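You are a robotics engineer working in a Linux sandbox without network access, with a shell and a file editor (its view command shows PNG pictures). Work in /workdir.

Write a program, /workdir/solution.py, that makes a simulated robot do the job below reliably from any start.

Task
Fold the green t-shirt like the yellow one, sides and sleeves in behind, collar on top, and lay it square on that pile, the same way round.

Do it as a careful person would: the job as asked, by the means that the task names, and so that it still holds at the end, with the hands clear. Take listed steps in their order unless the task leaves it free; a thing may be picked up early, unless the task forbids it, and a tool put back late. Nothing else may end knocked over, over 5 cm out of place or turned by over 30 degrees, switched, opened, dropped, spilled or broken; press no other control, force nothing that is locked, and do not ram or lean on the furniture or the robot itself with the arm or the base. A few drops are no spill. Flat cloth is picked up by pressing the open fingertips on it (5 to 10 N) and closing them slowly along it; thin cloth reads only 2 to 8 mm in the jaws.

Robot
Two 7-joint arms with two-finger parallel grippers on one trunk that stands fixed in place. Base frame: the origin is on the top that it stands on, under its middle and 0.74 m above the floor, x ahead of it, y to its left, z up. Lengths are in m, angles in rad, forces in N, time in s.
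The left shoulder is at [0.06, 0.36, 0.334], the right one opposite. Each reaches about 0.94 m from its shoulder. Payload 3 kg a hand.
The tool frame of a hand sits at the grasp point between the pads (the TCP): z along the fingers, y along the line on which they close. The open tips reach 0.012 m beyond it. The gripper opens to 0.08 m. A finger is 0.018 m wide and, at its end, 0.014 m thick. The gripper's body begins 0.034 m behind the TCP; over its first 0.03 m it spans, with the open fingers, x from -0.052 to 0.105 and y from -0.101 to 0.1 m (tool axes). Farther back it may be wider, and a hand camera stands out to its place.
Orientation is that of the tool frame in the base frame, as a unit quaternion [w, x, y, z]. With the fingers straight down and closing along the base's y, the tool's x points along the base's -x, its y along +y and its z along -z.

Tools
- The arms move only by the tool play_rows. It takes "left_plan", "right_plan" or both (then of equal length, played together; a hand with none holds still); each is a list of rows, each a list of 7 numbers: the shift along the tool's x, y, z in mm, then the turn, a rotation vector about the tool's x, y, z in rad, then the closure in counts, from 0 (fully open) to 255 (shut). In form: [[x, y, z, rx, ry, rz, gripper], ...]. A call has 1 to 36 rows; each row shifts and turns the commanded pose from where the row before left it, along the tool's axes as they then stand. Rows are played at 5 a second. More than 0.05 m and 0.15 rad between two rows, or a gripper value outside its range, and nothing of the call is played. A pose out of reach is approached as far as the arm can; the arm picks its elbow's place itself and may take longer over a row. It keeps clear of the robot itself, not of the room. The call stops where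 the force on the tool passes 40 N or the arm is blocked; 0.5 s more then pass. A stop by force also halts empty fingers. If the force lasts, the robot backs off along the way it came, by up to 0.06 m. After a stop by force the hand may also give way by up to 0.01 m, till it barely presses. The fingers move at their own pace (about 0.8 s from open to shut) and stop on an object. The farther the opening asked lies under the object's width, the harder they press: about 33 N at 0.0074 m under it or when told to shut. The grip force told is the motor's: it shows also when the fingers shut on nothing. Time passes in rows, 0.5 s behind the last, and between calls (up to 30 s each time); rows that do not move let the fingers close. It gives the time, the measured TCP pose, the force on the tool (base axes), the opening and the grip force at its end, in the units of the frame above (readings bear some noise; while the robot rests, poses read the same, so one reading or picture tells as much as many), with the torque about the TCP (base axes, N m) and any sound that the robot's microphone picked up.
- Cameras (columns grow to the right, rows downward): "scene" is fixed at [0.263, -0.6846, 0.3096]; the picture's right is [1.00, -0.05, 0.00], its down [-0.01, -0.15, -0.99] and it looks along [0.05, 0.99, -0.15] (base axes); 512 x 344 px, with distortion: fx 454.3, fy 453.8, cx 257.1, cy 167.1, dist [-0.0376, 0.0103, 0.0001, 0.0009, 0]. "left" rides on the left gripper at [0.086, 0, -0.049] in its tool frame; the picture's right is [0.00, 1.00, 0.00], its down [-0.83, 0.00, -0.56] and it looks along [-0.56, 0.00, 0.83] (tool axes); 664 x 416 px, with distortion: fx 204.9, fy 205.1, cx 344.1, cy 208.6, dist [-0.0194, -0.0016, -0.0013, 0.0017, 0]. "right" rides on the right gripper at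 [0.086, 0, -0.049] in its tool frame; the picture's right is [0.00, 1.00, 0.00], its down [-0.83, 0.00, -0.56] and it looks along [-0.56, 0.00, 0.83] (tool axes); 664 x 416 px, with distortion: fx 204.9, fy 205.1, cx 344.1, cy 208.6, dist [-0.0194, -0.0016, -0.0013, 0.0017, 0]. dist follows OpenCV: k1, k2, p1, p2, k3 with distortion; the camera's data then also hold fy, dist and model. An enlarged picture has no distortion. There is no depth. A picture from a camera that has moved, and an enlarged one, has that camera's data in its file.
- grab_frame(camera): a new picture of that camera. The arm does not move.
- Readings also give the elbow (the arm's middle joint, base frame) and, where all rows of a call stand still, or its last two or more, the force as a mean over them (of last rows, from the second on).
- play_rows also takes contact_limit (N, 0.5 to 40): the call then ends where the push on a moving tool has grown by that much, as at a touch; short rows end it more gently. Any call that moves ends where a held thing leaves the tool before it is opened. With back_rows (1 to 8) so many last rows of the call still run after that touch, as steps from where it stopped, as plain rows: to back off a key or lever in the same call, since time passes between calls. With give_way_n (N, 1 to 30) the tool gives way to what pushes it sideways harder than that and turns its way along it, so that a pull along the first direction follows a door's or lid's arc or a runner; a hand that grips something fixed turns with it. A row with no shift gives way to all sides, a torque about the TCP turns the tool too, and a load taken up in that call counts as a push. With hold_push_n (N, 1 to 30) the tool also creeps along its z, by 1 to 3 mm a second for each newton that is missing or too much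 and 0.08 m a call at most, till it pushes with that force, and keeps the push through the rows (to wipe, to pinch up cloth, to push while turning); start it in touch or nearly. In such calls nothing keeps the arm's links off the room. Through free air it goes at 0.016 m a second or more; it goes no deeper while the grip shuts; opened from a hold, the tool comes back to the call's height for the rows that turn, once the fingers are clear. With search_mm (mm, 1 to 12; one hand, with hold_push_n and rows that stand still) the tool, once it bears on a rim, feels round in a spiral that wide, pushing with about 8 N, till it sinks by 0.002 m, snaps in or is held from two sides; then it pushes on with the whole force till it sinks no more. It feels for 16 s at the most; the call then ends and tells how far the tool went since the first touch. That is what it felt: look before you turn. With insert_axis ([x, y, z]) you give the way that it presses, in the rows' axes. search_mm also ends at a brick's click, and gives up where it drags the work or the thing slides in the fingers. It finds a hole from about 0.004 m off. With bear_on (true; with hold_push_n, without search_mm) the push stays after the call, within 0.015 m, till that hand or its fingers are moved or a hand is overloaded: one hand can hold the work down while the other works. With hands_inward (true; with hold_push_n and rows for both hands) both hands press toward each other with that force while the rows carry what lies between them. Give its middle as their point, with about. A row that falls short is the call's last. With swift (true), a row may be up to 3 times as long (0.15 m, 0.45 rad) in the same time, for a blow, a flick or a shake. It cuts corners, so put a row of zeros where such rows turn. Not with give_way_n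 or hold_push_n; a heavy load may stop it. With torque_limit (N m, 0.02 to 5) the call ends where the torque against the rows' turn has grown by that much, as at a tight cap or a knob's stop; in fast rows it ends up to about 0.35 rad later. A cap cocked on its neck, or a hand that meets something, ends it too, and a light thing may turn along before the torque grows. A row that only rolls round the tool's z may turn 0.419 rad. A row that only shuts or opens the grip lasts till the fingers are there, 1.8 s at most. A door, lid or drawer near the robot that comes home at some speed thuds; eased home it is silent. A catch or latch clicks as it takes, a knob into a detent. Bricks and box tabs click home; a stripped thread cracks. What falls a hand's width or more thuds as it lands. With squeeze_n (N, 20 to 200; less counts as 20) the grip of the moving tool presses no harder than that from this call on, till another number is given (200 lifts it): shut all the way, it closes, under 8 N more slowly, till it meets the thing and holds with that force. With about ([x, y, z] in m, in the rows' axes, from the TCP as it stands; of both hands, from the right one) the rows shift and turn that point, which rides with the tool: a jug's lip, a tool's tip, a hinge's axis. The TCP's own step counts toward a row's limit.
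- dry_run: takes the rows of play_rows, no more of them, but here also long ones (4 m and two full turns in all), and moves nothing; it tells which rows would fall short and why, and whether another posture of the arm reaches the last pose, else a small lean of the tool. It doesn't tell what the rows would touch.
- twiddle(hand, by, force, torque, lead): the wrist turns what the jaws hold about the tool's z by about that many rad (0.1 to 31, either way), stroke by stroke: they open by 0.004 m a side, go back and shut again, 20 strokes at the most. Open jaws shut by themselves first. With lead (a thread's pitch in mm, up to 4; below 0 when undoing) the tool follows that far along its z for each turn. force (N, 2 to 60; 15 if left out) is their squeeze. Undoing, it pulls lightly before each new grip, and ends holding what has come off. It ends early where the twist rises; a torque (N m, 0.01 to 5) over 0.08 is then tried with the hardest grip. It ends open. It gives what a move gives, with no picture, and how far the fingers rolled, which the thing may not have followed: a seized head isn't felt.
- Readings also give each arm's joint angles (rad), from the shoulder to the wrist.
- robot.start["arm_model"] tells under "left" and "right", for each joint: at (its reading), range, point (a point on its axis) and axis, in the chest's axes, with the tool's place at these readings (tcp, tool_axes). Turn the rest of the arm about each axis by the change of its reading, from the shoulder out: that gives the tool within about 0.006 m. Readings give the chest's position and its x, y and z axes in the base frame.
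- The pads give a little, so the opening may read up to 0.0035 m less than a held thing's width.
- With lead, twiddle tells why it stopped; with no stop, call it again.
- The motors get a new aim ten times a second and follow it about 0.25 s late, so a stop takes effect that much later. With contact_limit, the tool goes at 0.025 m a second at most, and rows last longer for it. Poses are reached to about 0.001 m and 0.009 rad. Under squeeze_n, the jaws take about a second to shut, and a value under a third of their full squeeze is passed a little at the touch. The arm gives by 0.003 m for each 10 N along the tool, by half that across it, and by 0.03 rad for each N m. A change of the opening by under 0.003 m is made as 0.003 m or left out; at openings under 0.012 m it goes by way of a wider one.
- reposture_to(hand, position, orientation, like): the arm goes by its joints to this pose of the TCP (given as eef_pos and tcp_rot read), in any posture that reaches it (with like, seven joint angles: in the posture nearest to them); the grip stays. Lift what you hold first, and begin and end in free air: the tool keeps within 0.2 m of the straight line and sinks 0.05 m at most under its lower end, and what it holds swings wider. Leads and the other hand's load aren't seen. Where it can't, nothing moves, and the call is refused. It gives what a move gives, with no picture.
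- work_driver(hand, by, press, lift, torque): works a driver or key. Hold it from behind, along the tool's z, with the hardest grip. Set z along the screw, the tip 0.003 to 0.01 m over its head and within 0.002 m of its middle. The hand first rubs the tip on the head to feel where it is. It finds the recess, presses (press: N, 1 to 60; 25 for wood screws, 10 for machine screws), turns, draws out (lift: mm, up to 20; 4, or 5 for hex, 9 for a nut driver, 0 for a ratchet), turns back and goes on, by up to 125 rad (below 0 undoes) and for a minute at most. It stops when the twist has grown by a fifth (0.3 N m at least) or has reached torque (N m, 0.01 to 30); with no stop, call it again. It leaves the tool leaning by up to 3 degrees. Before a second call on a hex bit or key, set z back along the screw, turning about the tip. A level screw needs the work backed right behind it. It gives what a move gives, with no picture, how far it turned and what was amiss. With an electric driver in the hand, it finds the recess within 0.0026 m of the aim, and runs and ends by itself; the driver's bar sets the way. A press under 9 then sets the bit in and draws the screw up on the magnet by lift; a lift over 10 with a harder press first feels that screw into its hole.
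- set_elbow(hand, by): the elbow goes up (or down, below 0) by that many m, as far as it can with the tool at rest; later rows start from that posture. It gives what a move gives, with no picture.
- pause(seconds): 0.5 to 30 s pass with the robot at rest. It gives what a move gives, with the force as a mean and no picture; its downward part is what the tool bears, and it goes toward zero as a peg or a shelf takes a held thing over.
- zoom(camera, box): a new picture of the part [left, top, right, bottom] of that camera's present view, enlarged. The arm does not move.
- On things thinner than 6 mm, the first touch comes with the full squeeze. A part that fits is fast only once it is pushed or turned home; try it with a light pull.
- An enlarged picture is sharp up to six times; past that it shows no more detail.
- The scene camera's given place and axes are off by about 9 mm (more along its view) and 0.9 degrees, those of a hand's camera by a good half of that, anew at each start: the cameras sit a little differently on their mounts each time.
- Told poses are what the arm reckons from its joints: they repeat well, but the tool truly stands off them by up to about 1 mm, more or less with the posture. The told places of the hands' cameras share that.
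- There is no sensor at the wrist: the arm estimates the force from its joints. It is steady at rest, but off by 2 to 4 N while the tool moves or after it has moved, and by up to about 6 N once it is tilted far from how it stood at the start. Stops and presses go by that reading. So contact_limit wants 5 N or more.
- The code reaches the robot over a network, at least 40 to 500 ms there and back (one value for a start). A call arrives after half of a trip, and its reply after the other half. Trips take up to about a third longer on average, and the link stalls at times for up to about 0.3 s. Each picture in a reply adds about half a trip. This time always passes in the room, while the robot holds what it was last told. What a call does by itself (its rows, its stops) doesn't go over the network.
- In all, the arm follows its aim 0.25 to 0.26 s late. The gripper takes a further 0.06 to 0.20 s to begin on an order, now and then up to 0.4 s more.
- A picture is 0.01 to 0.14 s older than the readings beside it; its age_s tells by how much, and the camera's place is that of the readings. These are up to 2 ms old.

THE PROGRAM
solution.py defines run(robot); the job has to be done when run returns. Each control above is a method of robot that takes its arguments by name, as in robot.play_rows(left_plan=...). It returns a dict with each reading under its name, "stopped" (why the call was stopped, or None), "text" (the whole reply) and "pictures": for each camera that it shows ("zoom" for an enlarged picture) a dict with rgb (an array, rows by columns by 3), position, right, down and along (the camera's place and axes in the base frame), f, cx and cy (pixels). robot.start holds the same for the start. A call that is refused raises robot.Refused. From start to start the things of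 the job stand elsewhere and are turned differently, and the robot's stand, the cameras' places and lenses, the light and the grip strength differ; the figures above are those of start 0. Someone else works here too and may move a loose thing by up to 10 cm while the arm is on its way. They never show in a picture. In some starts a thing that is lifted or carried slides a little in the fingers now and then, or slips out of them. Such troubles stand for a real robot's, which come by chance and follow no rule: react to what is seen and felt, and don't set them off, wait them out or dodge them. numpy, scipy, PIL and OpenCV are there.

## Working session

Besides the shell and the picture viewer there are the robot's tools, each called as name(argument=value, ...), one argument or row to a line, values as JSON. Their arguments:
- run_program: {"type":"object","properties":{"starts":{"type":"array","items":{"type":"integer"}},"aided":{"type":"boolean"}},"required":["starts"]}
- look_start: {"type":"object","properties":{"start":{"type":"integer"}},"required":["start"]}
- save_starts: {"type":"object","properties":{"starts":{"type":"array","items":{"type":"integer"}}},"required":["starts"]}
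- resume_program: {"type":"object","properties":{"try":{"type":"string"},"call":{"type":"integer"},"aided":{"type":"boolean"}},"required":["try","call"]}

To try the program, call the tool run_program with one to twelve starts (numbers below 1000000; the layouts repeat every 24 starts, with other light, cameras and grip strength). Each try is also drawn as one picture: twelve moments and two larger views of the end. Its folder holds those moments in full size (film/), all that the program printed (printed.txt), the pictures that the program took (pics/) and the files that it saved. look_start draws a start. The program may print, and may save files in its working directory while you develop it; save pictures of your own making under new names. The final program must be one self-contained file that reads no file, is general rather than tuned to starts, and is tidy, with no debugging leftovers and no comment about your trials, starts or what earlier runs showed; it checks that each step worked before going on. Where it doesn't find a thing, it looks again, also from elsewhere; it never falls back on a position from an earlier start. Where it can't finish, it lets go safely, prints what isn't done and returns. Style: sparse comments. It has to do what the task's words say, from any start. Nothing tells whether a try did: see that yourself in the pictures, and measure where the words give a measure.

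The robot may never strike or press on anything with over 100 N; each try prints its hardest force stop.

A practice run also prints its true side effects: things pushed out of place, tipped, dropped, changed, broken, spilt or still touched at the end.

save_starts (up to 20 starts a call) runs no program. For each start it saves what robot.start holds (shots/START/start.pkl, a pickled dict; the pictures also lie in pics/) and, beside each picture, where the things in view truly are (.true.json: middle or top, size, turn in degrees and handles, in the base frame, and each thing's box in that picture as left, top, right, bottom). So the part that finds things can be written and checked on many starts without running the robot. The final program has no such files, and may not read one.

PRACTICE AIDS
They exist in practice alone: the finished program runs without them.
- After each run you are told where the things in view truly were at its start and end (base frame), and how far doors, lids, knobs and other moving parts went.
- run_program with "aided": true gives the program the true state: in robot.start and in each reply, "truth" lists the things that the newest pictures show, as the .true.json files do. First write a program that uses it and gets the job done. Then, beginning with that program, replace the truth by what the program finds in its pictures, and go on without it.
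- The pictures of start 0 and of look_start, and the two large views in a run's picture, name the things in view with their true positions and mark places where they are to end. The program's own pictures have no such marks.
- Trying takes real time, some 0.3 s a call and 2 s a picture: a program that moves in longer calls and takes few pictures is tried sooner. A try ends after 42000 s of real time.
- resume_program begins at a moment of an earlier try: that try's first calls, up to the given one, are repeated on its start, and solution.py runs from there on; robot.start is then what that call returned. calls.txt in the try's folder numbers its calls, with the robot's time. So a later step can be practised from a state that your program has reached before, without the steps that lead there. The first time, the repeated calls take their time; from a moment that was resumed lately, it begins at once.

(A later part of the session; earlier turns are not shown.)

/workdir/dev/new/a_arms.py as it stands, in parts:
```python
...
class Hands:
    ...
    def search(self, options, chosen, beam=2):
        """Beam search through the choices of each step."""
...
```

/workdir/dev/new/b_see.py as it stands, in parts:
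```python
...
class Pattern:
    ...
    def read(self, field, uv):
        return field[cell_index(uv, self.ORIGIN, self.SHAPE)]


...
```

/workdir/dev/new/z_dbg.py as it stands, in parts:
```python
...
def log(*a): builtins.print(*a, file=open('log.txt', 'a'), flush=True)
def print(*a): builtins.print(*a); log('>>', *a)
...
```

View /workdir/tmp/a.png

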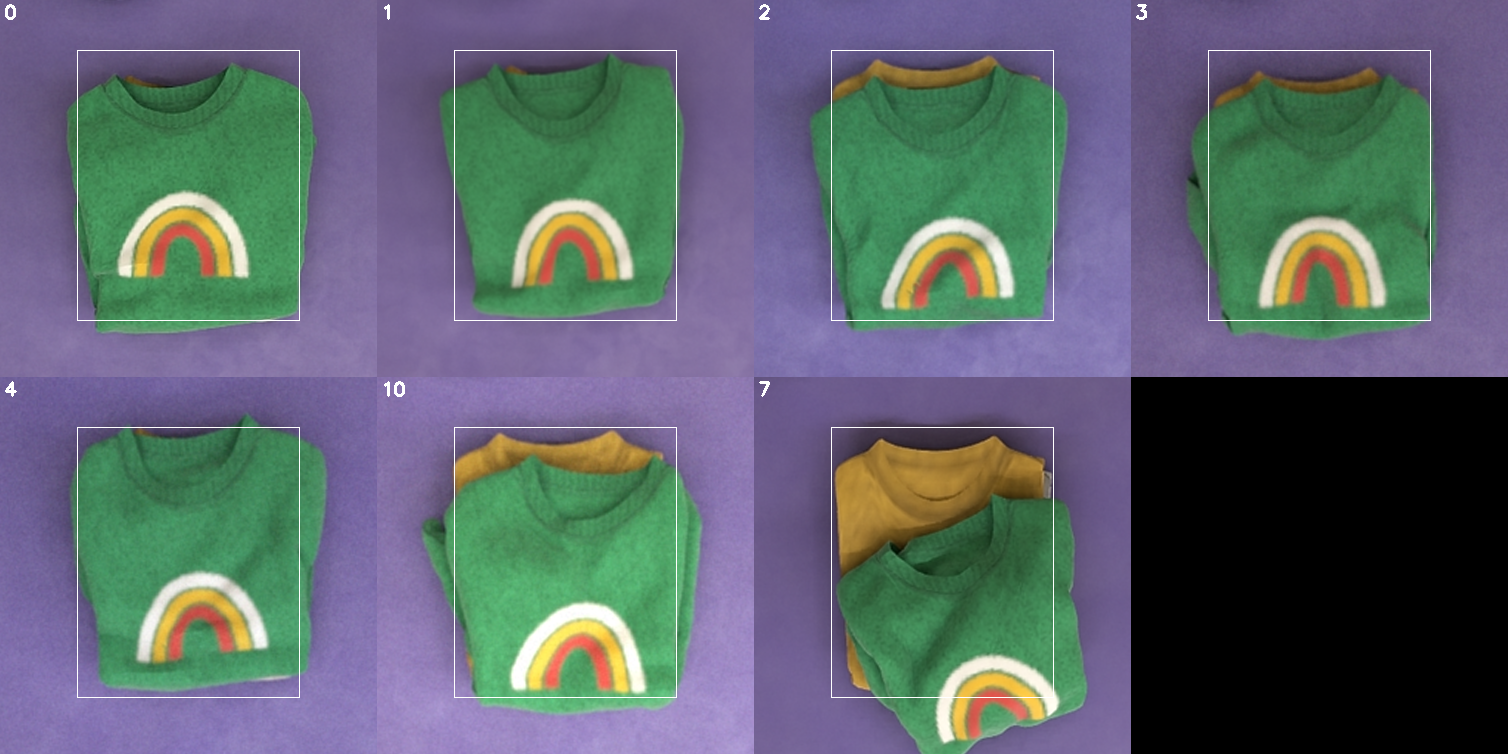

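View /workdir/runs/018_start1/film.png

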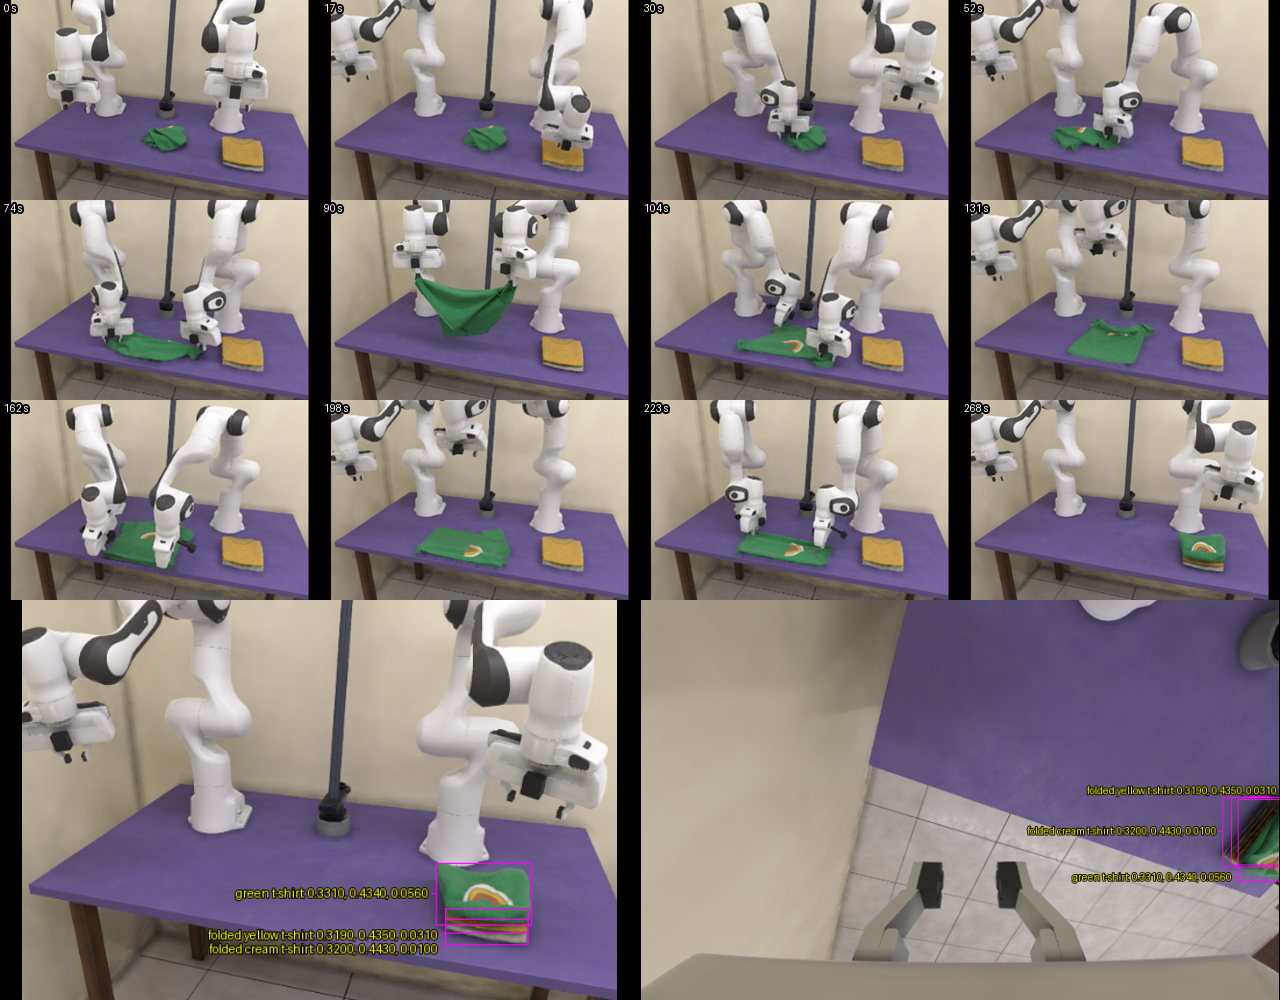

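```bash
cd /workdir; for s in 5 7 9 11 14 22; do echo "=== $s"; grep -v "^pic" runs/018_start$s/log.txt | grep -B3 -m1 "setback" | cut -c1-420; done; echo; for s in 0 1 2 3 4 7 10 14 22; do grep -B1 "passed its limit" runs/018_start$s/log.txt | grep -v '^--' | sed 's/q=\[[^]]*\]//g; s/(the readings.*//; s/.stops so far[^,]*,[^,]*,//; s/real=[0-9]*//' | paste - - | cut -c1-270 | sed "s/^/$s/"; done
```

```text
=== 5
  t=228.8 real=6180 play n=36 l:[0.229 0.499 0.315] w=0.0059 F=[-0.5  2.5  2.8] q=[ 0.5 -0.9 -0.9  2.6 -0.4  2.  -1.5] r:[0.239 0.364 0.32 ] w=0.0042 F=[ 0.2  0.2 -0.5] q=[ 1.1  0.6  0.3  1.3 -0.2  1.2 -0.2]
    !! ['right hand out of reach, approached as far as the arm can: row 30 (row 30: the arm would meet the other arm; short by 0.008 m and 0.017 rad)']
  t=232.0 real=6267 play n=9 l:[0.338 0.505 0.141] w=0.0059 F=[-1.2  2.7  2.2] q=[ 0.9 -0.7 -1.6  2.6 -0.6  1.2 -1.6] r:[0.373 0.364 0.164] w=0.0042 F=[-1.8 -0.6 -0.2] q=[ 1.   0.8  0.2  1.4 -0.3  0.7 -0.3]
>> setback: a move was cut short
=== 7
    !! ['right hand out of reach, approached as far as the arm can: row 32 (row 32: the arm would meet the other arm; short by 0.019 m and 0.017 rad)']
  t=227.9 real=5613 play n=11 l:[0.387 0.603 0.137] w=0.0061 F=[ 0.3  1.7 -0.8] q=[ 1.2 -0.4 -1.8  2.5 -0.4  0.9 -1.8] r:[0.413 0.492 0.142] w=0.0068 F=[ 1.1 -1.5 -1.8] q=[ 1.1  1.5  0.2  0.4 -0.   0.4 -0.5]
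    !! ['right hand out of reach, approached as far as the arm can: row 10 (row 10: the arm is stretched; short by 0.003 m and 0.0 rad)']
>> setback: a move was cut short
=== 9
  tip_grip [ 0.368 -0.001] [ 0.358 -0.034] notch 0.031
  t=42.2 real=968 play n=4 r:[ 0.395 -0.318  0.099] w=0.0395 F=[-0.7  0.3 -0.4] q=[ 0.   0.   0.1  2.8  0.   0.6 -0.4]
  plan 6 options cpu 0.2 best ['1009.0']
>> setback: the arms cannot get there
=== 11
  t=62.6 real=1586 play n=6 hold l:[ 0.345 -0.04   0.015] w=0.0037 F=[0.7 1.3 7.7] q=[ 0.7  0.5  0.2  2.4 -0.3  0.3  1.1]
  t=66.5 real=1714 play n=30 l:[ 0.382 -0.279  0.507] w=0.0034 F=[0.1 1.2 1. ] q=[0.6 0.3 0.5 1.4 0.1 1.1 0.6]
    !! ['left hand out of reach, approached as far as the arm can: row 15 (row 15: the arm would meet the other arm; short by 0.007 m and 0.035 rad)']
>> setback: a move was cut short
=== 14
    chose 0 base 0.0 leans l0.2,0.0 r0.2,0.0 | l0.0,0.0 r0.4,0.0 | l0.0,0.0 r0.4,0.0 | l0.0,0.2 r0.5,0.0 | l0.0,0.2 r0.2,0.0 | l0.0,0.2 r0.2,-0.2 | l0.4,-0.1 r0.1,-0.3 | l0.7,0.1 r-0.0,-0.1 |  | l0.5,0.1 r-0.0,-0.1 | l0.3,-0.1 r-0.1,-0.3 | l0.6,-0.2 r-0.1,-0.3 |
  t=220.3 real=5650 play n=16 l:[0.336 0.054 0.158] w=0.0498 F=[1.4 2.5 1.5] q=[-0.1 -0.1  0.9  2.6  0.2  0.7  0.7] r:[ 0.479 -0.027  0.131] w=0.0483 F=[-0.1 -1.4  0.1] q=[ 0.2  0.4  0.4  2.1  0.   1.  -2.5]
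    !! ['left hand out of reach, approached as far as the arm can: row 13 (row 13: the arm would meet the other arm; short by 0.032 m and 0.035 rad)']
>> setback: a move was cut short
=== 22
    chose 0 base 0.0 leans l0.2,0.0 r0.2,0.0 | l0.0,0.0 r0.4,0.0 | l0.0,0.0 r0.4,0.0 | l-0.2,0.2 r0.2,0.0 | l-0.2,0.0 r0.2,0.0 | l0.0,0.2 r0.2,-0.2 | l0.3,0.2 r0.1,-0.2 | l0.7,0.4 r-0.0,-0.1 |  | l0.7,0.4 r-0.0,-0.1 | l0.4,0.2 r-0.1,-0.2 | l0.3,0.1 r-0.1,-0.3 |
  t=199.2 real=4844 play n=16 l:[0.333 0.061 0.166] w=0.0500 F=[1.1 1.4 0.8] q=[ 0.2 -0.1  0.6  2.6  0.2  0.7  0.6] r:[ 0.469 -0.024  0.131] w=0.0510 F=[ 1.6 -2.5  0.9] q=[-0.   0.5  0.7  2.1 -0.1  1.  -2.4]
    !! ['left hand out of reach, approached as far as the arm can: row 13 (row 13: the arm would meet the other arm; short by 0.041 m and 0.052 rad)']
>> setback: a move was cut short

1  t=111.4  play n=5 hold l:[0.438 0.204 0.015] w=0.0040 F=[0.1 0.4 5.8]  r:[ 0.184 -0.092  0.017] w=0.0032 F=[ 1.5 -1.1  1.6] 	    !! [ 'stopped in row 5 (right hand): the force on the tool passed its limit at 50 N 
1  t=209.3  play n=4 hold l:[0.342 0.165 0.016] w=0.0397 F=[-0.6  1.1  3.2]  r:[ 0.314 -0.185  0.017] w=0.0395 F=[-1.6  0.2  1. ] 	    !! [ 'stopped in row 2 (right hand): the force on the tool passed its limit at 61 N 
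2  t=210.8  play n=6 hold l:[0.347 0.172 0.015] w=0.0046 F=[0.3 2.2 8.2]  r:[ 0.328 -0.19   0.017] w=0.0053 F=[ 0.4 -0.1  1.3] 	    !! [ 'stopped in row 6 (left hand): the force on the tool passed its limit at 46 N 
3  t=197.2  play n=5 hold l:[0.34  0.183 0.017] w=0.0311 F=[ 0.2 -0.9  1.6]  r:[ 0.321 -0.185  0.017] w=0.0318 F=[ 2.5 -3.2  5.1] 	    !! [ 'stopped in row 1 (right hand): the force on the tool passed its limit at 47 N 
3  t=203.0  play n=4 hold l:[0.34  0.183 0.016] w=0.0048 F=[-0.3 -1.4  4.1]  r:[ 0.321 -0.185  0.017] w=0.0048 F=[ 2.  -1.5  3.9] 	    !! [ 'stopped in row 4 (right hand): the force on the tool passed its limit at 53 N 
4  t=154.9  play n=4 hold l:[0.157 0.066 0.018] w=0.0401 F=[-1.2  1.4  1.8]  r:[0.483 0.084 0.017] w=0.0403 F=[2.7 1.1 3.6] 	    !! [ 'stopped in row 1 (left hand): the force on the tool passed its limit at 54 N 
7  t=154.3  play n=5 hold l:[0.152 0.07  0.017] w=0.0304 F=[ 3.5  1.8 11.3]  r:[0.482 0.086 0.017] w=0.0298 F=[ 0.9 -0.9  0.2] 	    !! [ 'stopped in row 1 (left hand): the force on the tool passed its limit at 55 N 
7  t=156.8  play n=4 hold l:[0.153 0.068 0.017] w=0.0042 F=[ 3.3  3.5 18.6]  r:[0.483 0.087 0.017] w=0.0049 F=[-0.4 -0.4 -0.4] 	    !! [ 'stopped in row 4 (left hand): the force on the tool passed its limit at 54 N 
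7  t=180.8  play n=4 hold l:[0.345 0.181 0.016] w=0.0400 F=[-4.5  5.6 31. ]  r:[ 0.313 -0.175  0.017] w=0.0402 F=[-0.6  1.4  0. ] 	    !! [ 'stopped in row 4 (left hand): the force on the tool passed its limit at 68 N 
7  t=182.8  play n=4 hold l:[0.346 0.181 0.017] w=0.0400 F=[1.2 2.3 0.4]  r:[ 0.313 -0.175  0.017] w=0.0402 F=[0.6 0.  0.9] 	    !! [ 'stopped in row 4 (left hand): the force on the tool passed its limit at 66 N 
7  t=184.5  play n=4 hold l:[0.346 0.182 0.017] w=0.0400 F=[ 1.9  3.4 10.5]  r:[ 0.313 -0.175  0.017] w=0.0402 F=[-0.9 -1.  -0.2] 	    !! [ 'stopped in row 4 (left hand): the force on the tool passed its limit at 58 N 
7  t=186.4  play n=6 hold l:[0.347 0.181 0.016] w=0.0047 F=[ 1.6  4.8 19.2]  r:[ 0.314 -0.175  0.017] w=0.0043 F=[1.1 0.8 0.9] 	    !! [ 'stopped in row 6 (left hand): the force on the tool passed its limit at 48 N 
10  t=210.6  play n=6 hold l:[0.33  0.19  0.017] w=0.0348 F=[-0.3  0.5  1.7]  r:[ 0.344 -0.186  0.015] w=0.0348 F=[-0.3  0.2 11.1] 	    !! [ 'stopped in row 1 (right hand): the force on the tool passed its limit at 54 N 
14  t=163.1  play n=4 hold l:[ 0.49  -0.082  0.017] w=0.0395 F=[0.4 0.3 3.8]  r:[ 0.153 -0.056  0.017] w=0.0403 F=[-0.4 -1.2  3.7] 	    !! [ 'stopped in row 4 (right hand): the force on the tool passed its limit at 52 N 
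14  t=165.0  play n=4 hold l:[ 0.49  -0.082  0.017] w=0.0395 F=[1.  2.5 3.6]  r:[ 0.153 -0.056  0.017] w=0.0403 F=[ 0.1 -1.3  5.8] 	    !! [ 'stopped in row 4 (right hand): the force on the tool passed its limit at 53 N 
14  t=167.2  play n=4 hold l:[ 0.491 -0.082  0.017] w=0.0395 F=[1.3 1.5 2.8]  r:[ 0.154 -0.056  0.017] w=0.0403 F=[-0.7 -1.5  5.9] 	    !! [ 'stopped in row 1 (right hand): the force on the tool passed its limit at 47 N 
22  t=97.5  play n=5 hold l:[0.428 0.215 0.015] w=0.0029 F=[ 0.4 -1.6  2.3]  r:[ 0.225 -0.109  0.016] w=0.0034 F=[-0.6 -2.5 10.4] 	    !! [ 'stopped in row 5 (right hand): the force on the tool passed its limit at 50 N 
22  t=145.0  play n=5 hold l:[ 0.486 -0.08   0.019] w=0.0330 F=[0.4 0.3 0.6]  r:[ 0.159 -0.07   0.018] w=0.0314 F=[ 0.4 -1.6  2.1] 	    !! [ 'stopped in row 1 (right hand): the force on the tool passed its limit at 52 N 
22  t=172.9  play n=4 hold l:[0.31  0.174 0.016] w=0.0400 F=[ 0.8 -1.   0.8]  r:[ 0.329 -0.169  0.017] w=0.0401 F=[-1.   0.1  1.9] 	    !! [ 'stopped in row 2 (right hand): the force on the tool passed its limit at 58 N 
22  t=174.5  play n=4 hold l:[0.31  0.174 0.017] w=0.0400 F=[0.5 1.4 3. ]  r:[ 0.329 -0.169  0.016] w=0.0401 F=[-2.5 -0.8  4.1] 	    !! [ 'stopped in row 4 (left hand): the force on the tool passed its limit at 56 N 
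```

```bash
cd /workdir; head -c 600 runs/018_start14/calls.txt; echo; cat > tmp/an1.py <<'E'
import re,pickle,numpy as np,glob
exec(open('/workdir/dev/new/a_arms.py').read())
np.set_printoptions(precision=2,suppress=True,linewidth=200)
pat=re.compile(r'([lr]):\[([^\]]*)\] w=([\d.]+) F=\[([^\]]*)\] q=\[([^\]]*)\]'); arr=lambda s:np.array(s.split(),float)
rows=[]
for s in (0,1,2,3,4,5,7,9,10,11,14,22):
    L=open(f'/workdir/runs/018_start{s}/log.txt').read().split('\n')
    for i,l in enumerate(L):
        if ' hold ' in l:
            nx=L[i+1]
            for h,p,w,F,q in pat.findall(l):
                m=re.search(r'\((\w+) hand\): the force on the tool passed its limit at (\d+)',nx)
                rows.append([s,h=='l',bool(m and m[1][0]==h),*arr(p),float(w),*arr(F),*arr(q)])
R=np.array(rows,float); st=R[:,2]>0
print(len(R),st.sum())
for name,c in (('q2',11),('q4',13),('q5',14),('q6',15),('x',3),('z',5)):
    print(name,'stop',np.percentile(R[st,c],[0,25,50,75,100]),'ok',np.percentile(R[~st,c],[0,10,25,50,75,90,100]))
print(R[st][:,[0,1,3,4,10,11,12,13,14,15,16]])
for lo,hi in((-1,0.05),(0.05,0.15),(0.15,0.25),(0.25,0.35),(0.35,0.55),(0.55,3)):
    k=(R[:,15]>lo)&(R[:,15]<=hi); print('q6',lo,hi,k.sum(),st[k].sum(),'Fz std %.1f'%R[k&~st,9].std())
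for lo,hi in((0,2.3),(2.3,2.55),(2.55,2.65),(2.65,2.75),(2.75,2.85),(2.85,3.2)):
    k=(R[:,13]>lo)&(R[:,13]<=hi); print('q4',lo,hi,k.sum(),st[k].sum(),'Fz std %.1f'%R[k&~st,9].std())
E
python3 tmp/an1.py; grep -h "other arm\|body\|stretched\|joint . at" runs/018_start*/log.txt | sed 's/.*\(left\|right\) hand out/\1/' | cut -c1-170 | sort | uniq -c | sort -rn | head -40
```

```text
1 1.8 s play_rows
2 2.0 s grab_frame
3 3.8 s play_rows
4 4.0 s zoom
5 6.2 s play_rows
6 6.3 s zoom
7 8.4 s play_rows
8 11.4 s play_rows
9 12.9 s play_rows
10 14.4 s play_rows
11 15.8 s play_rows
12 16.7 s play_rows
13 19.2 s play_rows
14 19.4 s zoom
15 23.3 s play_rows
16 25.3 s play_rows
17 26.8 s play_rows
18 28.3 s play_rows
19 29.7 s play_rows
20 38.0 s play_rows
21 44.3 s play_rows
22 46.5 s play_rows
23 46.6 s zoom
24 48.6 s play_rows
25 51.6 s play_rows
26 53.7 s play_rows
27 55.2 s play_rows
28 62.8 s play_rows
29 69.5 s play_rows
30 71.7 s play_rows
31 71.8 s zoom
32 74.8 s play_rows

515 20
q2 stop [0.3 0.3 0.3 0.4 0.7] ok [-0.9  0.2  0.3  0.4  0.5  0.7  0.9]
q4 stop [2.8 2.8 2.8 2.8 2.8] ok [1.8  2.2  2.5  2.6  2.75 2.8  2.9 ]
q5 stop [-1.3  -0.8   0.55  0.77  1.  ] ok [-1.3 -0.7 -0.5 -0.3  0.   0.4  1.4]
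q6 stop [-0.2   0.18  0.3   0.33  0.4 ] ok [-0.2   0.1   0.2   0.3   0.4   0.76  0.9 ]
x stop [0.15 0.16 0.31 0.34 0.35] ok [0.15 0.2  0.33 0.36 0.44 0.47 0.5 ]
z stop [0.01 0.02 0.02 0.02 0.02] ok [0.01 0.01 0.02 0.02 0.02 0.04 0.1 ]
[[ 1.    0.    0.18 -0.09  0.4   0.3   0.6   2.8  -0.9   0.4   0.3 ]
 [ 1.    0.    0.31 -0.18  0.4   0.3   0.1   2.8  -0.8   0.3  -0.2 ]
 [ 2.    1.    0.35  0.17  0.4   0.3   0.    2.8  -0.8   0.2  -0.4 ]
 [ 3.    0.    0.32 -0.18  0.1   0.3   0.4   2.8  -1.    0.4  -0.1 ]
 [ 3.    0.    0.32 -0.18  0.1   0.3   0.4   2.8  -1.    0.4  -0.1 ]
 [ 4.    1.    0.16  0.07  1.    0.3   0.2   2.8   1.    0.4   0.3 ]
 [ 7.    1.    0.15  0.07  0.5   0.3   0.6   2.8   0.7   0.3   0.5 ]
 [ 7.    1.    0.15  0.07  0.5   0.3   0.6   2.8   0.7   0.3   0.5 ]
 [ 7.    1.    0.34  0.18 -0.6   0.7   1.    2.8   1.   -0.2  -2.3 ]
 [ 7.    1.    0.35  0.18 -0.6   0.7   1.    2.8   1.   -0.2  -2.3 ]
 [ 7.    1.    0.35  0.18 -0.6   0.7   1.    2.8   1.   -0.2  -2.3 ]
 [ 7.    1.    0.35  0.18 -0.6   0.7   1.    2.8   1.   -0.2  -2.3 ]
 [10.    0.    0.34 -0.19  0.6   0.3  -0.1   2.8  -0.6   0.1  -0.5 ]
 [14.    0.    0.15 -0.06  0.5   0.4   0.6   2.8   0.7   0.3   0.5 ]
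 [14.    0.    0.15 -0.06  0.5   0.4   0.6   2.8   0.7   0.3   0.5 ]
 [14.    0.    0.15 -0.06  0.5   0.4   0.6   2.8   0.7   0.3   0.5 ]
 [22.    0.    0.23 -0.11  0.4   0.3   0.5   2.8  -1.3   0.4  -0.1 ]
 [22.    0.    0.16 -0.07  0.3   0.4   0.7   2.8   0.4   0.3   0.6 ]
 [22.    0.    0.33 -0.17  0.5   0.3  -0.    2.8  -0.8   0.2  -0.3 ]
 [22.    1.    0.31  0.17  0.6   0.3   0.    2.8  -0.7   0.3  -0.2 ]]
q6 -1 0.05 16 4 Fz std 4.5
q6 0.05 0.15 65 1 Fz std 4.6
q6 0.15 0.25 167 2 Fz std 2.6
q6 0.25 0.35 102 8 Fz std 3.5
q6 0.35 0.55 72 5 Fz std 3.6
q6 0.55 3 93 0 Fz std 3.3
q4 0 2.3 64 0 Fz std 2.4
q4 2.3 2.55 155 0 Fz std 2.6
q4 2.55 2.65 66 0 Fz std 3.4
q4 2.65 2.75 86 0 Fz std 3.0
q4 2.75 2.85 140 20 Fz std 4.8
q4 2.85 3.2 4 0 Fz std 0.6
      7 left of reach, approached as far as the arm can: row 8 (row 8: the arm would meet the robot's body; short by 0.049 m and 0.0 rad)"]
      5 left of reach, approached as far as the arm can: row 13 (row 13: the arm would meet the other arm; short by 0.033 m and 0.052 rad)']
      5 left of reach, approached as far as the arm can: row 1 (row 1: the arm would meet the other arm; short by 0.005 m and 0.017 rad)']
      4 left of reach, approached as far as the arm can: row 13 (row 13: the arm would meet the other arm; short by 0.012 m and 0.017 rad)']
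      2 left of reach, approached as far as the arm can: row 13 (row 13: the arm would meet the other arm; short by 0.023 m and 0.035 rad)']
      1 right of reach, approached as far as the arm can: row 32 (row 32: the arm would meet the other arm; short by 0.019 m and 0.017 rad)']
      1 right of reach, approached as far as the arm can: row 30 (row 30: the arm would meet the other arm; short by 0.008 m and 0.017 rad)']
      1 right of reach, approached as far as the arm can: row 10 (row 10: the arm is stretched; short by 0.003 m and 0.0 rad)']
      1 left of reach, approached as far as the arm can: row 8 (row 8: the arm would meet the robot's body; short by 0.052 m and 0.0 rad)"]
      1 left of reach, approached as far as the arm can: row 8 (row 8: the arm would meet the robot's body; short by 0.05 m and 0.0 rad)"]
      1 left of reach, approached as far as the arm can: row 21 (row 21: the arm would meet the other arm; short by 0.017 m and 0.07 rad)']
      1 left of reach, approached as far as the arm can: row 15 (row 15: the arm would meet the other arm; short by 0.024 m and 0.105 rad)']
      1 left of reach, approached as far as the arm can: row 15 (row 15: the arm would meet the other arm; short by 0.015 m and 0.07 rad)']
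      1 left of reach, approached as far as the arm can: row 15 (row 15: the arm would meet the other arm; short by 0.011 m and 0.052 rad)']
      1 left of reach, approached as far as the arm can: row 15 (row 15: the arm would meet the other arm; short by 0.007 m and 0.035 rad)']
      1 left of reach, approached as far as the arm can: row 14 (row 14: the arm would meet the other arm; short by 0.061 m and 0.087 rad)']
      1 left of reach, approached as far as the arm can: row 13 (row 13: the arm would meet the other arm; short by 0.043 m and 0.052 rad)']
      1 left of reach, approached as far as the arm can: row 13 (row 13: the arm would meet the other arm; short by 0.041 m and 0.052 rad)']
      1 left of reach, approached as far as the arm can: row 13 (row 13: the arm would meet the other arm; short by 0.04 m and 0.052 rad)']
      1 left of reach, approached as far as the arm can: row 13 (row 13: the arm would meet the other arm; short by 0.032 m and 0.035 rad)']
      1 left of reach, approached as far as the arm can: row 13 (row 13: the arm would meet the other arm; short by 0.021 m and 0.035 rad)']
      1 left of reach, approached as far as the arm can: row 13 (row 13: the arm would meet the other arm; short by 0.016 m and 0.017 rad)']
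      1 left of reach, approached as far as the arm can: row 1 (row 1: the arm would meet the other arm; short by 0.008 m and 0.017 rad)']
      1 left of reach, approached as far as the arm can: row 1 (row 1: the arm would meet the other arm; short by 0.007 m and 0.017 rad)']
      1 left of reach, approached as far as the arm can: row 1 (row 1: the arm would meet the other arm; short by 0.004 m and 0.0 rad)']
```

```bash
cd /workdir; ls; ls dev dev/new runs | head -120; wc -l dev/new/*.py
```

```text
dev
pics
runs
shots
solution.py
start0
tmp
dev:
base.py
build.sh
cloth.py
debug.py
e1.py
e10.py
e2.py
e3.py
e4.py
e5.py
e6.py
e7.py
e8.py
e9.py
ends.py
fits.py
grid.py
hands.py
kin.py
lib.py
mk.sh
mock.py
mocks.sh
new
see.py
sheet.py
tops.py
tops2.py
vis.py
x.py

dev/new:
a_arms.py
b_see.py
c_job.py
y_dry.py
z_dbg.py

runs:
002_start1
004_start0
005_start0
006_start1
006_start2
006_start3
006_start4
007_start0
007_start1
007_start10
007_start11
007_start2
007_start3
007_start4
007_start5
007_start6
007_start7
007_start8
007_start9
008_start0
009_start0
010_start3
011_start3
012_start3
013_start3
014_start3
015_start3
016_start3
017_start0
017_start1
017_start11
017_start13
017_start14
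017_start15
017_start2
017_start3
017_start4
017_start5
017_start7
017_start9
018_start0
018_start1
018_start10
018_start11
018_start14
018_start2
018_start22
018_start3
018_start4
018_start5
018_start7
018_start9
m_start0
m_start1
m_start11
m_start13
m_start2
m_start3
m_start31
m_start4
m_start7
m_start9
  336 dev/new/a_arms.py
  303 dev/new/b_see.py
  569 dev/new/c_job.py
   29 dev/new/y_dry.py
   72 dev/new/z_dbg.py
 1309 total
```

```bash
cd /workdir; cat dev/new/a_arms.py
```

```text
"""Folds a crumpled t-shirt like the one on the pile and lays it on that pile."""
import itertools
from collections import namedtuple

import cv2
import numpy as np
from scipy import ndimage
from scipy.spatial.transform import Rotation as Rot

HANDS = ("left", "right")
SIDE = {"left": 1, "right": -1}
OTHER = {"left": "right", "right": "left"}
FULL_OPEN = 0.08
CAMERA_AT = np.array([0.086, 0.0, -0.049])
CAMERA_TILT = 0.594
# The arms keep over the table: there are walls and furniture beyond it.
BACK_X, RIGHT_Y, LEFT_Y = -0.22, -0.66, 0.76
FAST, STEADY, GENTLE = 0.4, 0.22, 0.13


class Trouble(Exception):
    """A step did not work out."""


class OutOfReach(Trouble):
    """A step cannot be begun from here."""


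# ---------------------------------------------------------------- geometry

def unit(v):
    return np.asarray(v, float) / (np.linalg.norm(v) + 1e-12)


def heading(v):
    return np.arctan2(v[1], v[0])


def direction(angle):
    return np.stack([np.cos(angle), np.sin(angle)], -1)


def wrap(angle, period=2 * np.pi):
    return (angle + period / 2) % period - period / 2


class Frame:
    """A garment's axes on the table: u across it, v from the collar toward the hem."""

    def __init__(self, origin, angle):
        self.origin, self.angle = np.array(origin), angle
        self.across, self.along = direction(angle + np.pi / 2), direction(angle)

    def table(self, uv):
        return self.origin + np.asarray(uv) @ np.array([self.across, self.along])

    def local(self, xy):
        return (np.asarray(xy) - self.origin) @ np.array([self.across, self.along]).T


# ---------------------------------------------------------------- arms

# A hand's state: its place, its yaw (0 closes along y), its wrist's lean toward x and y, its opening.
PLACE, YAW, LEAN, OPENING = slice(0, 3), 3, slice(4, 6), 6
KEEP = np.nan
UNSAFE = 1000
DOWN = Rot.from_rotvec([0, np.pi, 0])
LEANS = np.array(list(itertools.product([0, -0.25, 0.25, 0.5, 0.75], [0, -0.22, 0.22, -0.5, 0.5])))


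def state(xy=(KEEP, KEEP), z=KEEP, yaw=KEEP, lean=(KEEP, KEEP), opening=KEEP):
    return np.array([*xy, z, yaw, *lean, opening], float)


def rotation(states):
    s = np.reshape(states, (-1, 7))
    zero = np.zeros(len(s))
    return (Rot.from_rotvec(np.c_[-s[:, 5], s[:, 4], zero])
            * Rot.from_rotvec(np.c_[zero, zero, s[:, YAW]]) * DOWN)


def rows_between(start, goal, count):
    states = np.linspace(start, goal, count + 1)
    rots = rotation(states)
    shifts = rots[:-1].inv().apply(np.diff(states[:, PLACE], axis=0)) * 1000
    turns = (rots[:-1].inv() * rots[1:]).as_rotvec()
    closure = np.clip(np.round(255 * (1 - states[1:, OPENING] / FULL_OPEN)), 0, 255)
    return np.c_[shifts, turns, closure]


def leaning(wanted, scale=1.0):
    """The wanted state, then the same with other leans."""
    choices = np.tile(wanted, (len(LEANS), 1))
    choices[:, LEAN] += scale * LEANS
    return choices


def step(goals, pace=STEADY, rows=1):
    """Goals map a hand to a state, or to a choice of states with the preferred one first."""
    return {**goals, "pace": pace, "rows": rows}


class ArmModel:
    """Predicts the joints and the swept volume of one arm for a batch of tool paths."""

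    TOOL_BALLS = np.array([
        [0, 0.025, -0.012, 0.022], [0, -0.025, -0.012, 0.022], [0.086, 0, -0.052, 0.024],
        [-0.03, 0, -0.06, 0.028], [0, 0.072, -0.064, 0.036], [0, -0.072, -0.064, 0.036],
        [0, 0, -0.125, 0.075], [0, 0, -0.19, 0.052], [0, 0, -0.245, 0.052]])
    TOOL_CORNERS = np.array([[0, 0.1, -0.034], [0, -0.1, -0.034], [0.105, 0, -0.034],
                             [-0.052, 0, -0.034], [0, 0.03, 0.0], [0, -0.03, 0.0]])
    LINK_RADII = [0.09, 0.075, 0.075, 0.075, 0.07, 0.07, 0.07, 0.07, 0.07, 0.07, 0.06, 0.06]
    RADII = np.r_[LINK_RADII, TOOL_BALLS[:, 3]].astype(np.float32)

    def __init__(self, model, chest):
        self.zero = np.array(model["at"])
        self.low, self.high = np.array(model["range"]).T
        self.points = np.array(model["point"]) + chest
        self.axes = np.array([unit(a) for a in model["axis"]])
        self.tcp = np.array(model["tcp"]) + chest
        self.tool = Rot.from_matrix(np.array(model["tool_axes"]).T).as_matrix()
        self.skew = [np.cross(np.eye(3), a) for a in self.axes]

    def rough_yaw(self, q):
        return heading(-self.tool[:, 0]) + (q - self.zero) @ self.axes[:, 2]

    def forward(self, q):
        rot, shift = np.tile(np.eye(3), (len(q), 1, 1)), np.zeros((len(q), 3))
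        points, axes = [], []
        for i, k in enumerate(self.skew):
            rows = rot.reshape(-1, 3)
            points.append((rows @ self.points[i]).reshape(-1, 3) + shift)
            axes.append((rows @ self.axes[i]).reshape(-1, 3))
            turn = (q[:, i] - self.zero[i])[:, None, None]
            rot = (rot + np.sin(turn) * (rows @ k).reshape(-1, 3, 3)
                   + (1 - np.cos(turn)) * (rows @ (k @ k)).reshape(-1, 3, 3))
            shift = points[-1] - (rot.reshape(-1, 3) @ self.points[i]).reshape(-1, 3)
        return rot @ self.tcp + shift, rot @ self.tool, np.stack(points, 1), np.stack(axes, 1)

    def follow(self, q, states):
        """Joint paths for tool paths (paths x steps), moving the joints as little as it can."""
        rots = rotation(states).as_matrix().reshape(*states.shape[:2], 3, 3)
        path = []
        for t in range(states.shape[1]):
            for _ in range(2):
                tcp, rot, points, axes = self.forward(q)
                error = np.c_[states[:, t, PLACE] - tcp,
                              0.5 * np.cross(rot, rots[:, t], axis=1).sum(2)]
                jac = np.concatenate([np.cross(axes, tcp[:, None] - points), axes], 2)
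                gram = jac.transpose(0, 2, 1) @ jac + 1e-4 * np.eye(6)
                move = (jac @ np.linalg.solve(gram, error[..., None]))[..., 0]
                move *= np.minimum(1, 0.5 / (np.abs(move).max(1, keepdims=True) + 1e-9))
                q = np.clip(q + move, self.low, self.high)
            path.append(q)
        return np.stack(path, 1)

    def rehearse(self, q, states, ground):
        """The last joints, the balls on the way and the least clearance of each path."""
        path = self.follow(q, states)
        joints = path.reshape(-1, 7)
        tcp, rot, p, a = self.forward(joints)
        shoulder, upper, elbow, wrist = p[:, 1], p[:, 2], p[:, 3], p[:, 4]
        fore = a[:, 4] * np.sum((elbow - wrist) * a[:, 4], 1, keepdims=True)
        links = [shoulder - [0, 0, 0.28], shoulder - [0, 0, 0.13],
                 shoulder + 0.055 * a[:, 1], shoulder - 0.055 * a[:, 1],
                 0.4 * shoulder + 0.6 * upper, elbow + 0.05 * a[:, 3], elbow - 0.05 * a[:, 3],
                 wrist + 0.75 * fore, wrist + 0.5 * fore, wrist + 0.25 * fore,
                 wrist + 0.055 * a[:, 5], wrist - 0.055 * a[:, 5]]
        tool = tcp[:, None] + self.TOOL_BALLS[:, :3] @ rot.transpose(0, 2, 1)
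        corners = tcp[:, None] + self.TOOL_CORNERS @ rot.transpose(0, 2, 1)
        balls = np.concatenate([np.stack(links, 1), tool], 1).astype(np.float32)
        x, y, z = balls.transpose(2, 0, 1)
        foot = np.sqrt((x - 0.02) ** 2 + y ** 2 + (z - 0.06) ** 2) - 0.06
        mast = np.hypot(x + 0.01 + 0.12 * z, y) - 0.035
        own = distances(balls[:, :4], balls[:, 10:]) - self.RADII[:4, None] - self.RADII[10:]
        margins = np.stack([
            0.05 - 10 * np.linalg.norm(tcp - states[..., PLACE].reshape(-1, 3), axis=1),
            0.1 * (np.minimum(joints - self.low, self.high - joints).min(1) - 0.03),
            (np.minimum.reduce([x - BACK_X, y - RIGHT_Y, LEFT_Y - y]) - self.RADII).min(1),
            (np.minimum(foot, mast) - self.RADII).min(1),
            own.min((1, 2)),
            (z[:, 5:12] - self.RADII[5:12]).min(1) - 0.06,
            2 * (corners[..., 2] - ground(corners[..., :2])).min(1)], 1)
        shape = path.shape[:2]
        return path[:, -1], balls.reshape(*shape, -1, 3), margins.reshape(*shape, -1).min(1)


def distances(a, b):
    squares = (a * a).sum(-1)[..., None] + (b * b).sum(-1)[..., None, :] - 2 * a @ b.swapaxes(-1, -2)
    return np.sqrt(np.maximum(squares, 0))


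def cheapest(costs, groups, count):
    """Indices of the few cheapest safe entries of each group."""
    order = np.argsort(costs)[:np.sum(costs < UNSAFE)]
    return np.array([i for g in np.unique(groups) for i in order[groups[order] == g][:count]], int)


def risk(margin, least=0.0):
    return 60 * np.maximum(0, 0.02 - margin) + UNSAFE * (margin < least)


def meeting_risk(left, right):
    """The risk of each pair of paths; the balls are fuller than the arms, so they may overlap a little."""
    radii = ArmModel.RADII[4:]
    gaps = distances(left[:, :, 4:], right[:, :, 4:]) - radii - radii[:, None]
    return risk(gaps.min((1, 2, 3), initial=1), -0.03)


class Hands:
    """Both arms: plans their steps on the arm models and plays them as rows."""

    def __init__(self, robot):
        self.robot = robot
        self.reading = robot.start
        chest = np.array(robot.start["chest position"])
        self.model = {h: ArmModel(robot.start["arm_model"][h], chest) for h in HANDS}
        self.opening = {h: self.width(h) for h in HANDS}
        self.ground = lambda xy: 0.0

    def place(self, hand):
        return np.array(self.reading[hand + "_eef_pos"])

    def joints(self, hand):
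        return np.array(self.reading[hand + "_joint angles"])

    def width(self, hand):
        return self.reading[hand + "_grip_width"]

    def holds(self, hand):
        return self.opening[hand] == 0 and self.width(hand) > 0.0006

    def state(self, hand):
        rot = Rot.from_quat(np.roll(self.reading[hand + "_tcp_rot"], -1))
        up = rot.apply([0, 0, -1])
        lean = np.arccos(np.clip(up[2], -1, 1)) * unit(up[:2])
        yaw = self.model[hand].rough_yaw(self.joints(hand))
        upright = Rot.from_rotvec([lean[1], -lean[0], 0]) * rot
        yaw += wrap(heading(upright.apply([-1, 0, 0])) - yaw)
        return np.r_[self.place(hand), yaw, lean, self.opening[hand]]

    def natural(self, hand, goal):
        """The joints at that state after a straight way from the starting posture."""
        model = self.model[hand]
        way = np.linspace(state(model.tcp[:2], model.tcp[2], 0, (0, 0), 0), goal, 10)
        return model.follow(model.zero[None], way[None])[0, -1]

    def twist(self, hand):
        return np.abs(self.joints(hand) - self.natural(hand, self.state(hand))).max()

    def straighten(self, hand, goal):
        self.reading = self.robot.reposture_to(
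            hand=hand, position=goal[PLACE].tolist(), like=self.natural(hand, goal).tolist(),
            orientation=np.roll(rotation(goal).as_quat()[0], 1).tolist())

    def plan(self, options, batch=8):
        """The cheapest safe one of (cost, steps) options, as its index and its settled steps."""
        order = sorted(range(len(options)), key=lambda i: options[i][0])
        best = (UNSAFE, None, None)
        for first in range(0, len(order), batch):
            if best[0] < options[order[first]][0] + 6:
                break
            best = min(best, self.search(options, order[first:first + batch]), key=lambda b: b[0])
        if best[1] is None:
            raise OutOfReach("the arms cannot get there")
        return best[1:]

    def search(self, options, chosen, beam=2):
        """Beam search through the choices of each step."""
        which = np.array(chosen)
        cost = np.array([options[i][0] for i in which], float)
        joints = {h: np.tile(self.joints(h), (len(which), 1)) for h in HANDS}
        trail = {h: np.tile(self.state(h), (len(which), 1, 1)) for h in HANDS}
        for n in range(len(options[which[0]][1])):
            legs = {h: self.legs(h, [options[i][1][n] for i in which], trail[h][:, -1]) for h in HANDS}
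            travel = max(np.abs((end - start)[..., :6] / [0.07, 0.07, 0.07, 0.4, 0.3, 0.3]).max()
                         for start, end in legs.values())
            count = int(np.clip(np.ceil(travel), 1, 9))
            shares = np.arange(1, count + 1)[:, None] / count
            found = {}
            for hand, (start, end) in legs.items():
                states = start[:, :, None] + (end - start)[:, :, None] * shares
                q, balls, margins = self.model[hand].rehearse(
                    np.repeat(joints[hand], end.shape[1], 0), states.reshape(-1, count, 7), self.ground)
                effort = (np.square(end - end[:, :1])[..., LEAN].sum(-1)
                          + 0.5 * np.square(end - start)[..., LEAN].sum(-1))
                found[hand] = (effort + risk(margins.min(1)).reshape(effort.shape),
                               q.reshape(*effort.shape, 7), balls.reshape(*effort.shape, count, -1, 3))
            left, right = found["left"], found["right"]
            total = cost[:, None, None] + left[0][:, :, None] + right[0][:, None]
            e, a, b = np.nonzero(total < UNSAFE)
            guess = total[e, a, b] + meeting_risk(left[2][e, a, -1:], right[2][e, b, -1:])
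            e, a, b = (v[cheapest(guess, which[e], 60)] for v in (e, a, b))
            exact = total[e, a, b] + meeting_risk(left[2][e, a], right[2][e, b])
            kept = cheapest(exact, which[e], beam)
            if not len(kept):
                return UNSAFE, None, None
            which, cost = which[e[kept]], exact[kept]
            for hand, choice in zip(HANDS, (a[kept], b[kept])):
                joints[hand] = found[hand][1][e[kept], choice]
                trail[hand] = np.concatenate(
                    [trail[hand][e[kept]], legs[hand][1][e[kept], choice][:, None]], 1)
        k = np.argmin(cost)
        return cost[k], which[k], [{**s, **{h: trail[h][k, n + 1] for h in HANDS if h in s}}
                                   for n, s in enumerate(options[which[k]][1])]

    @staticmethod
    def legs(hand, steps, starts):
        choices = [np.atleast_2d(s.get(hand, state())) for s in steps]
        ends = np.array([np.resize(c, (max(map(len, choices)), 7)) for c in choices])
        return starts[:, None], np.where(np.isnan(ends), starts[:, None], ends)

    def play(self, steps, **options):
        """Plays settled steps; tells whether the hands got there without a stop."""
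        now = {h: self.state(h) for h in HANDS if any(h in s for s in steps)}
        rows = {h: [] for h in now}
        for s in steps:
            goals = {h: self.legs(h, [s], start[None])[1][0, 0] for h, start in now.items()}
            count = s["rows"]
            for hand, goal in goals.items():
                pieces = rows_between(now[hand], goal, 8)
                count = max(count, 8 * np.linalg.norm(pieces[:, :3], axis=1).max() / (200 * s["pace"]),
                            8 * np.linalg.norm(pieces[:, 3:6], axis=1).max() / max(0.14, 0.65 * s["pace"]))
            for hand, goal in goals.items():
                rows[hand] += rows_between(now[hand], goal, int(np.ceil(count - 1e-6))).tolist()
            now = goals
        if any(s["pace"] > STEADY for s in steps):
            options["swift"] = True
        for first in range(0, max(map(len, rows.values())), 36):
            part = {h + "_plan": r[first:first + 36] for h, r in rows.items()}
            self.reading = self.robot.play_rows(**part, **options)
            if self.reading["stopped"]:
                break
        self.opening.update({h: goal[OPENING] for h, goal in now.items()})
        return not self.reading["stopped"] and all(
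            np.linalg.norm(self.place(h) - goal[PLACE]) < 0.02 for h, goal in now.items())
```

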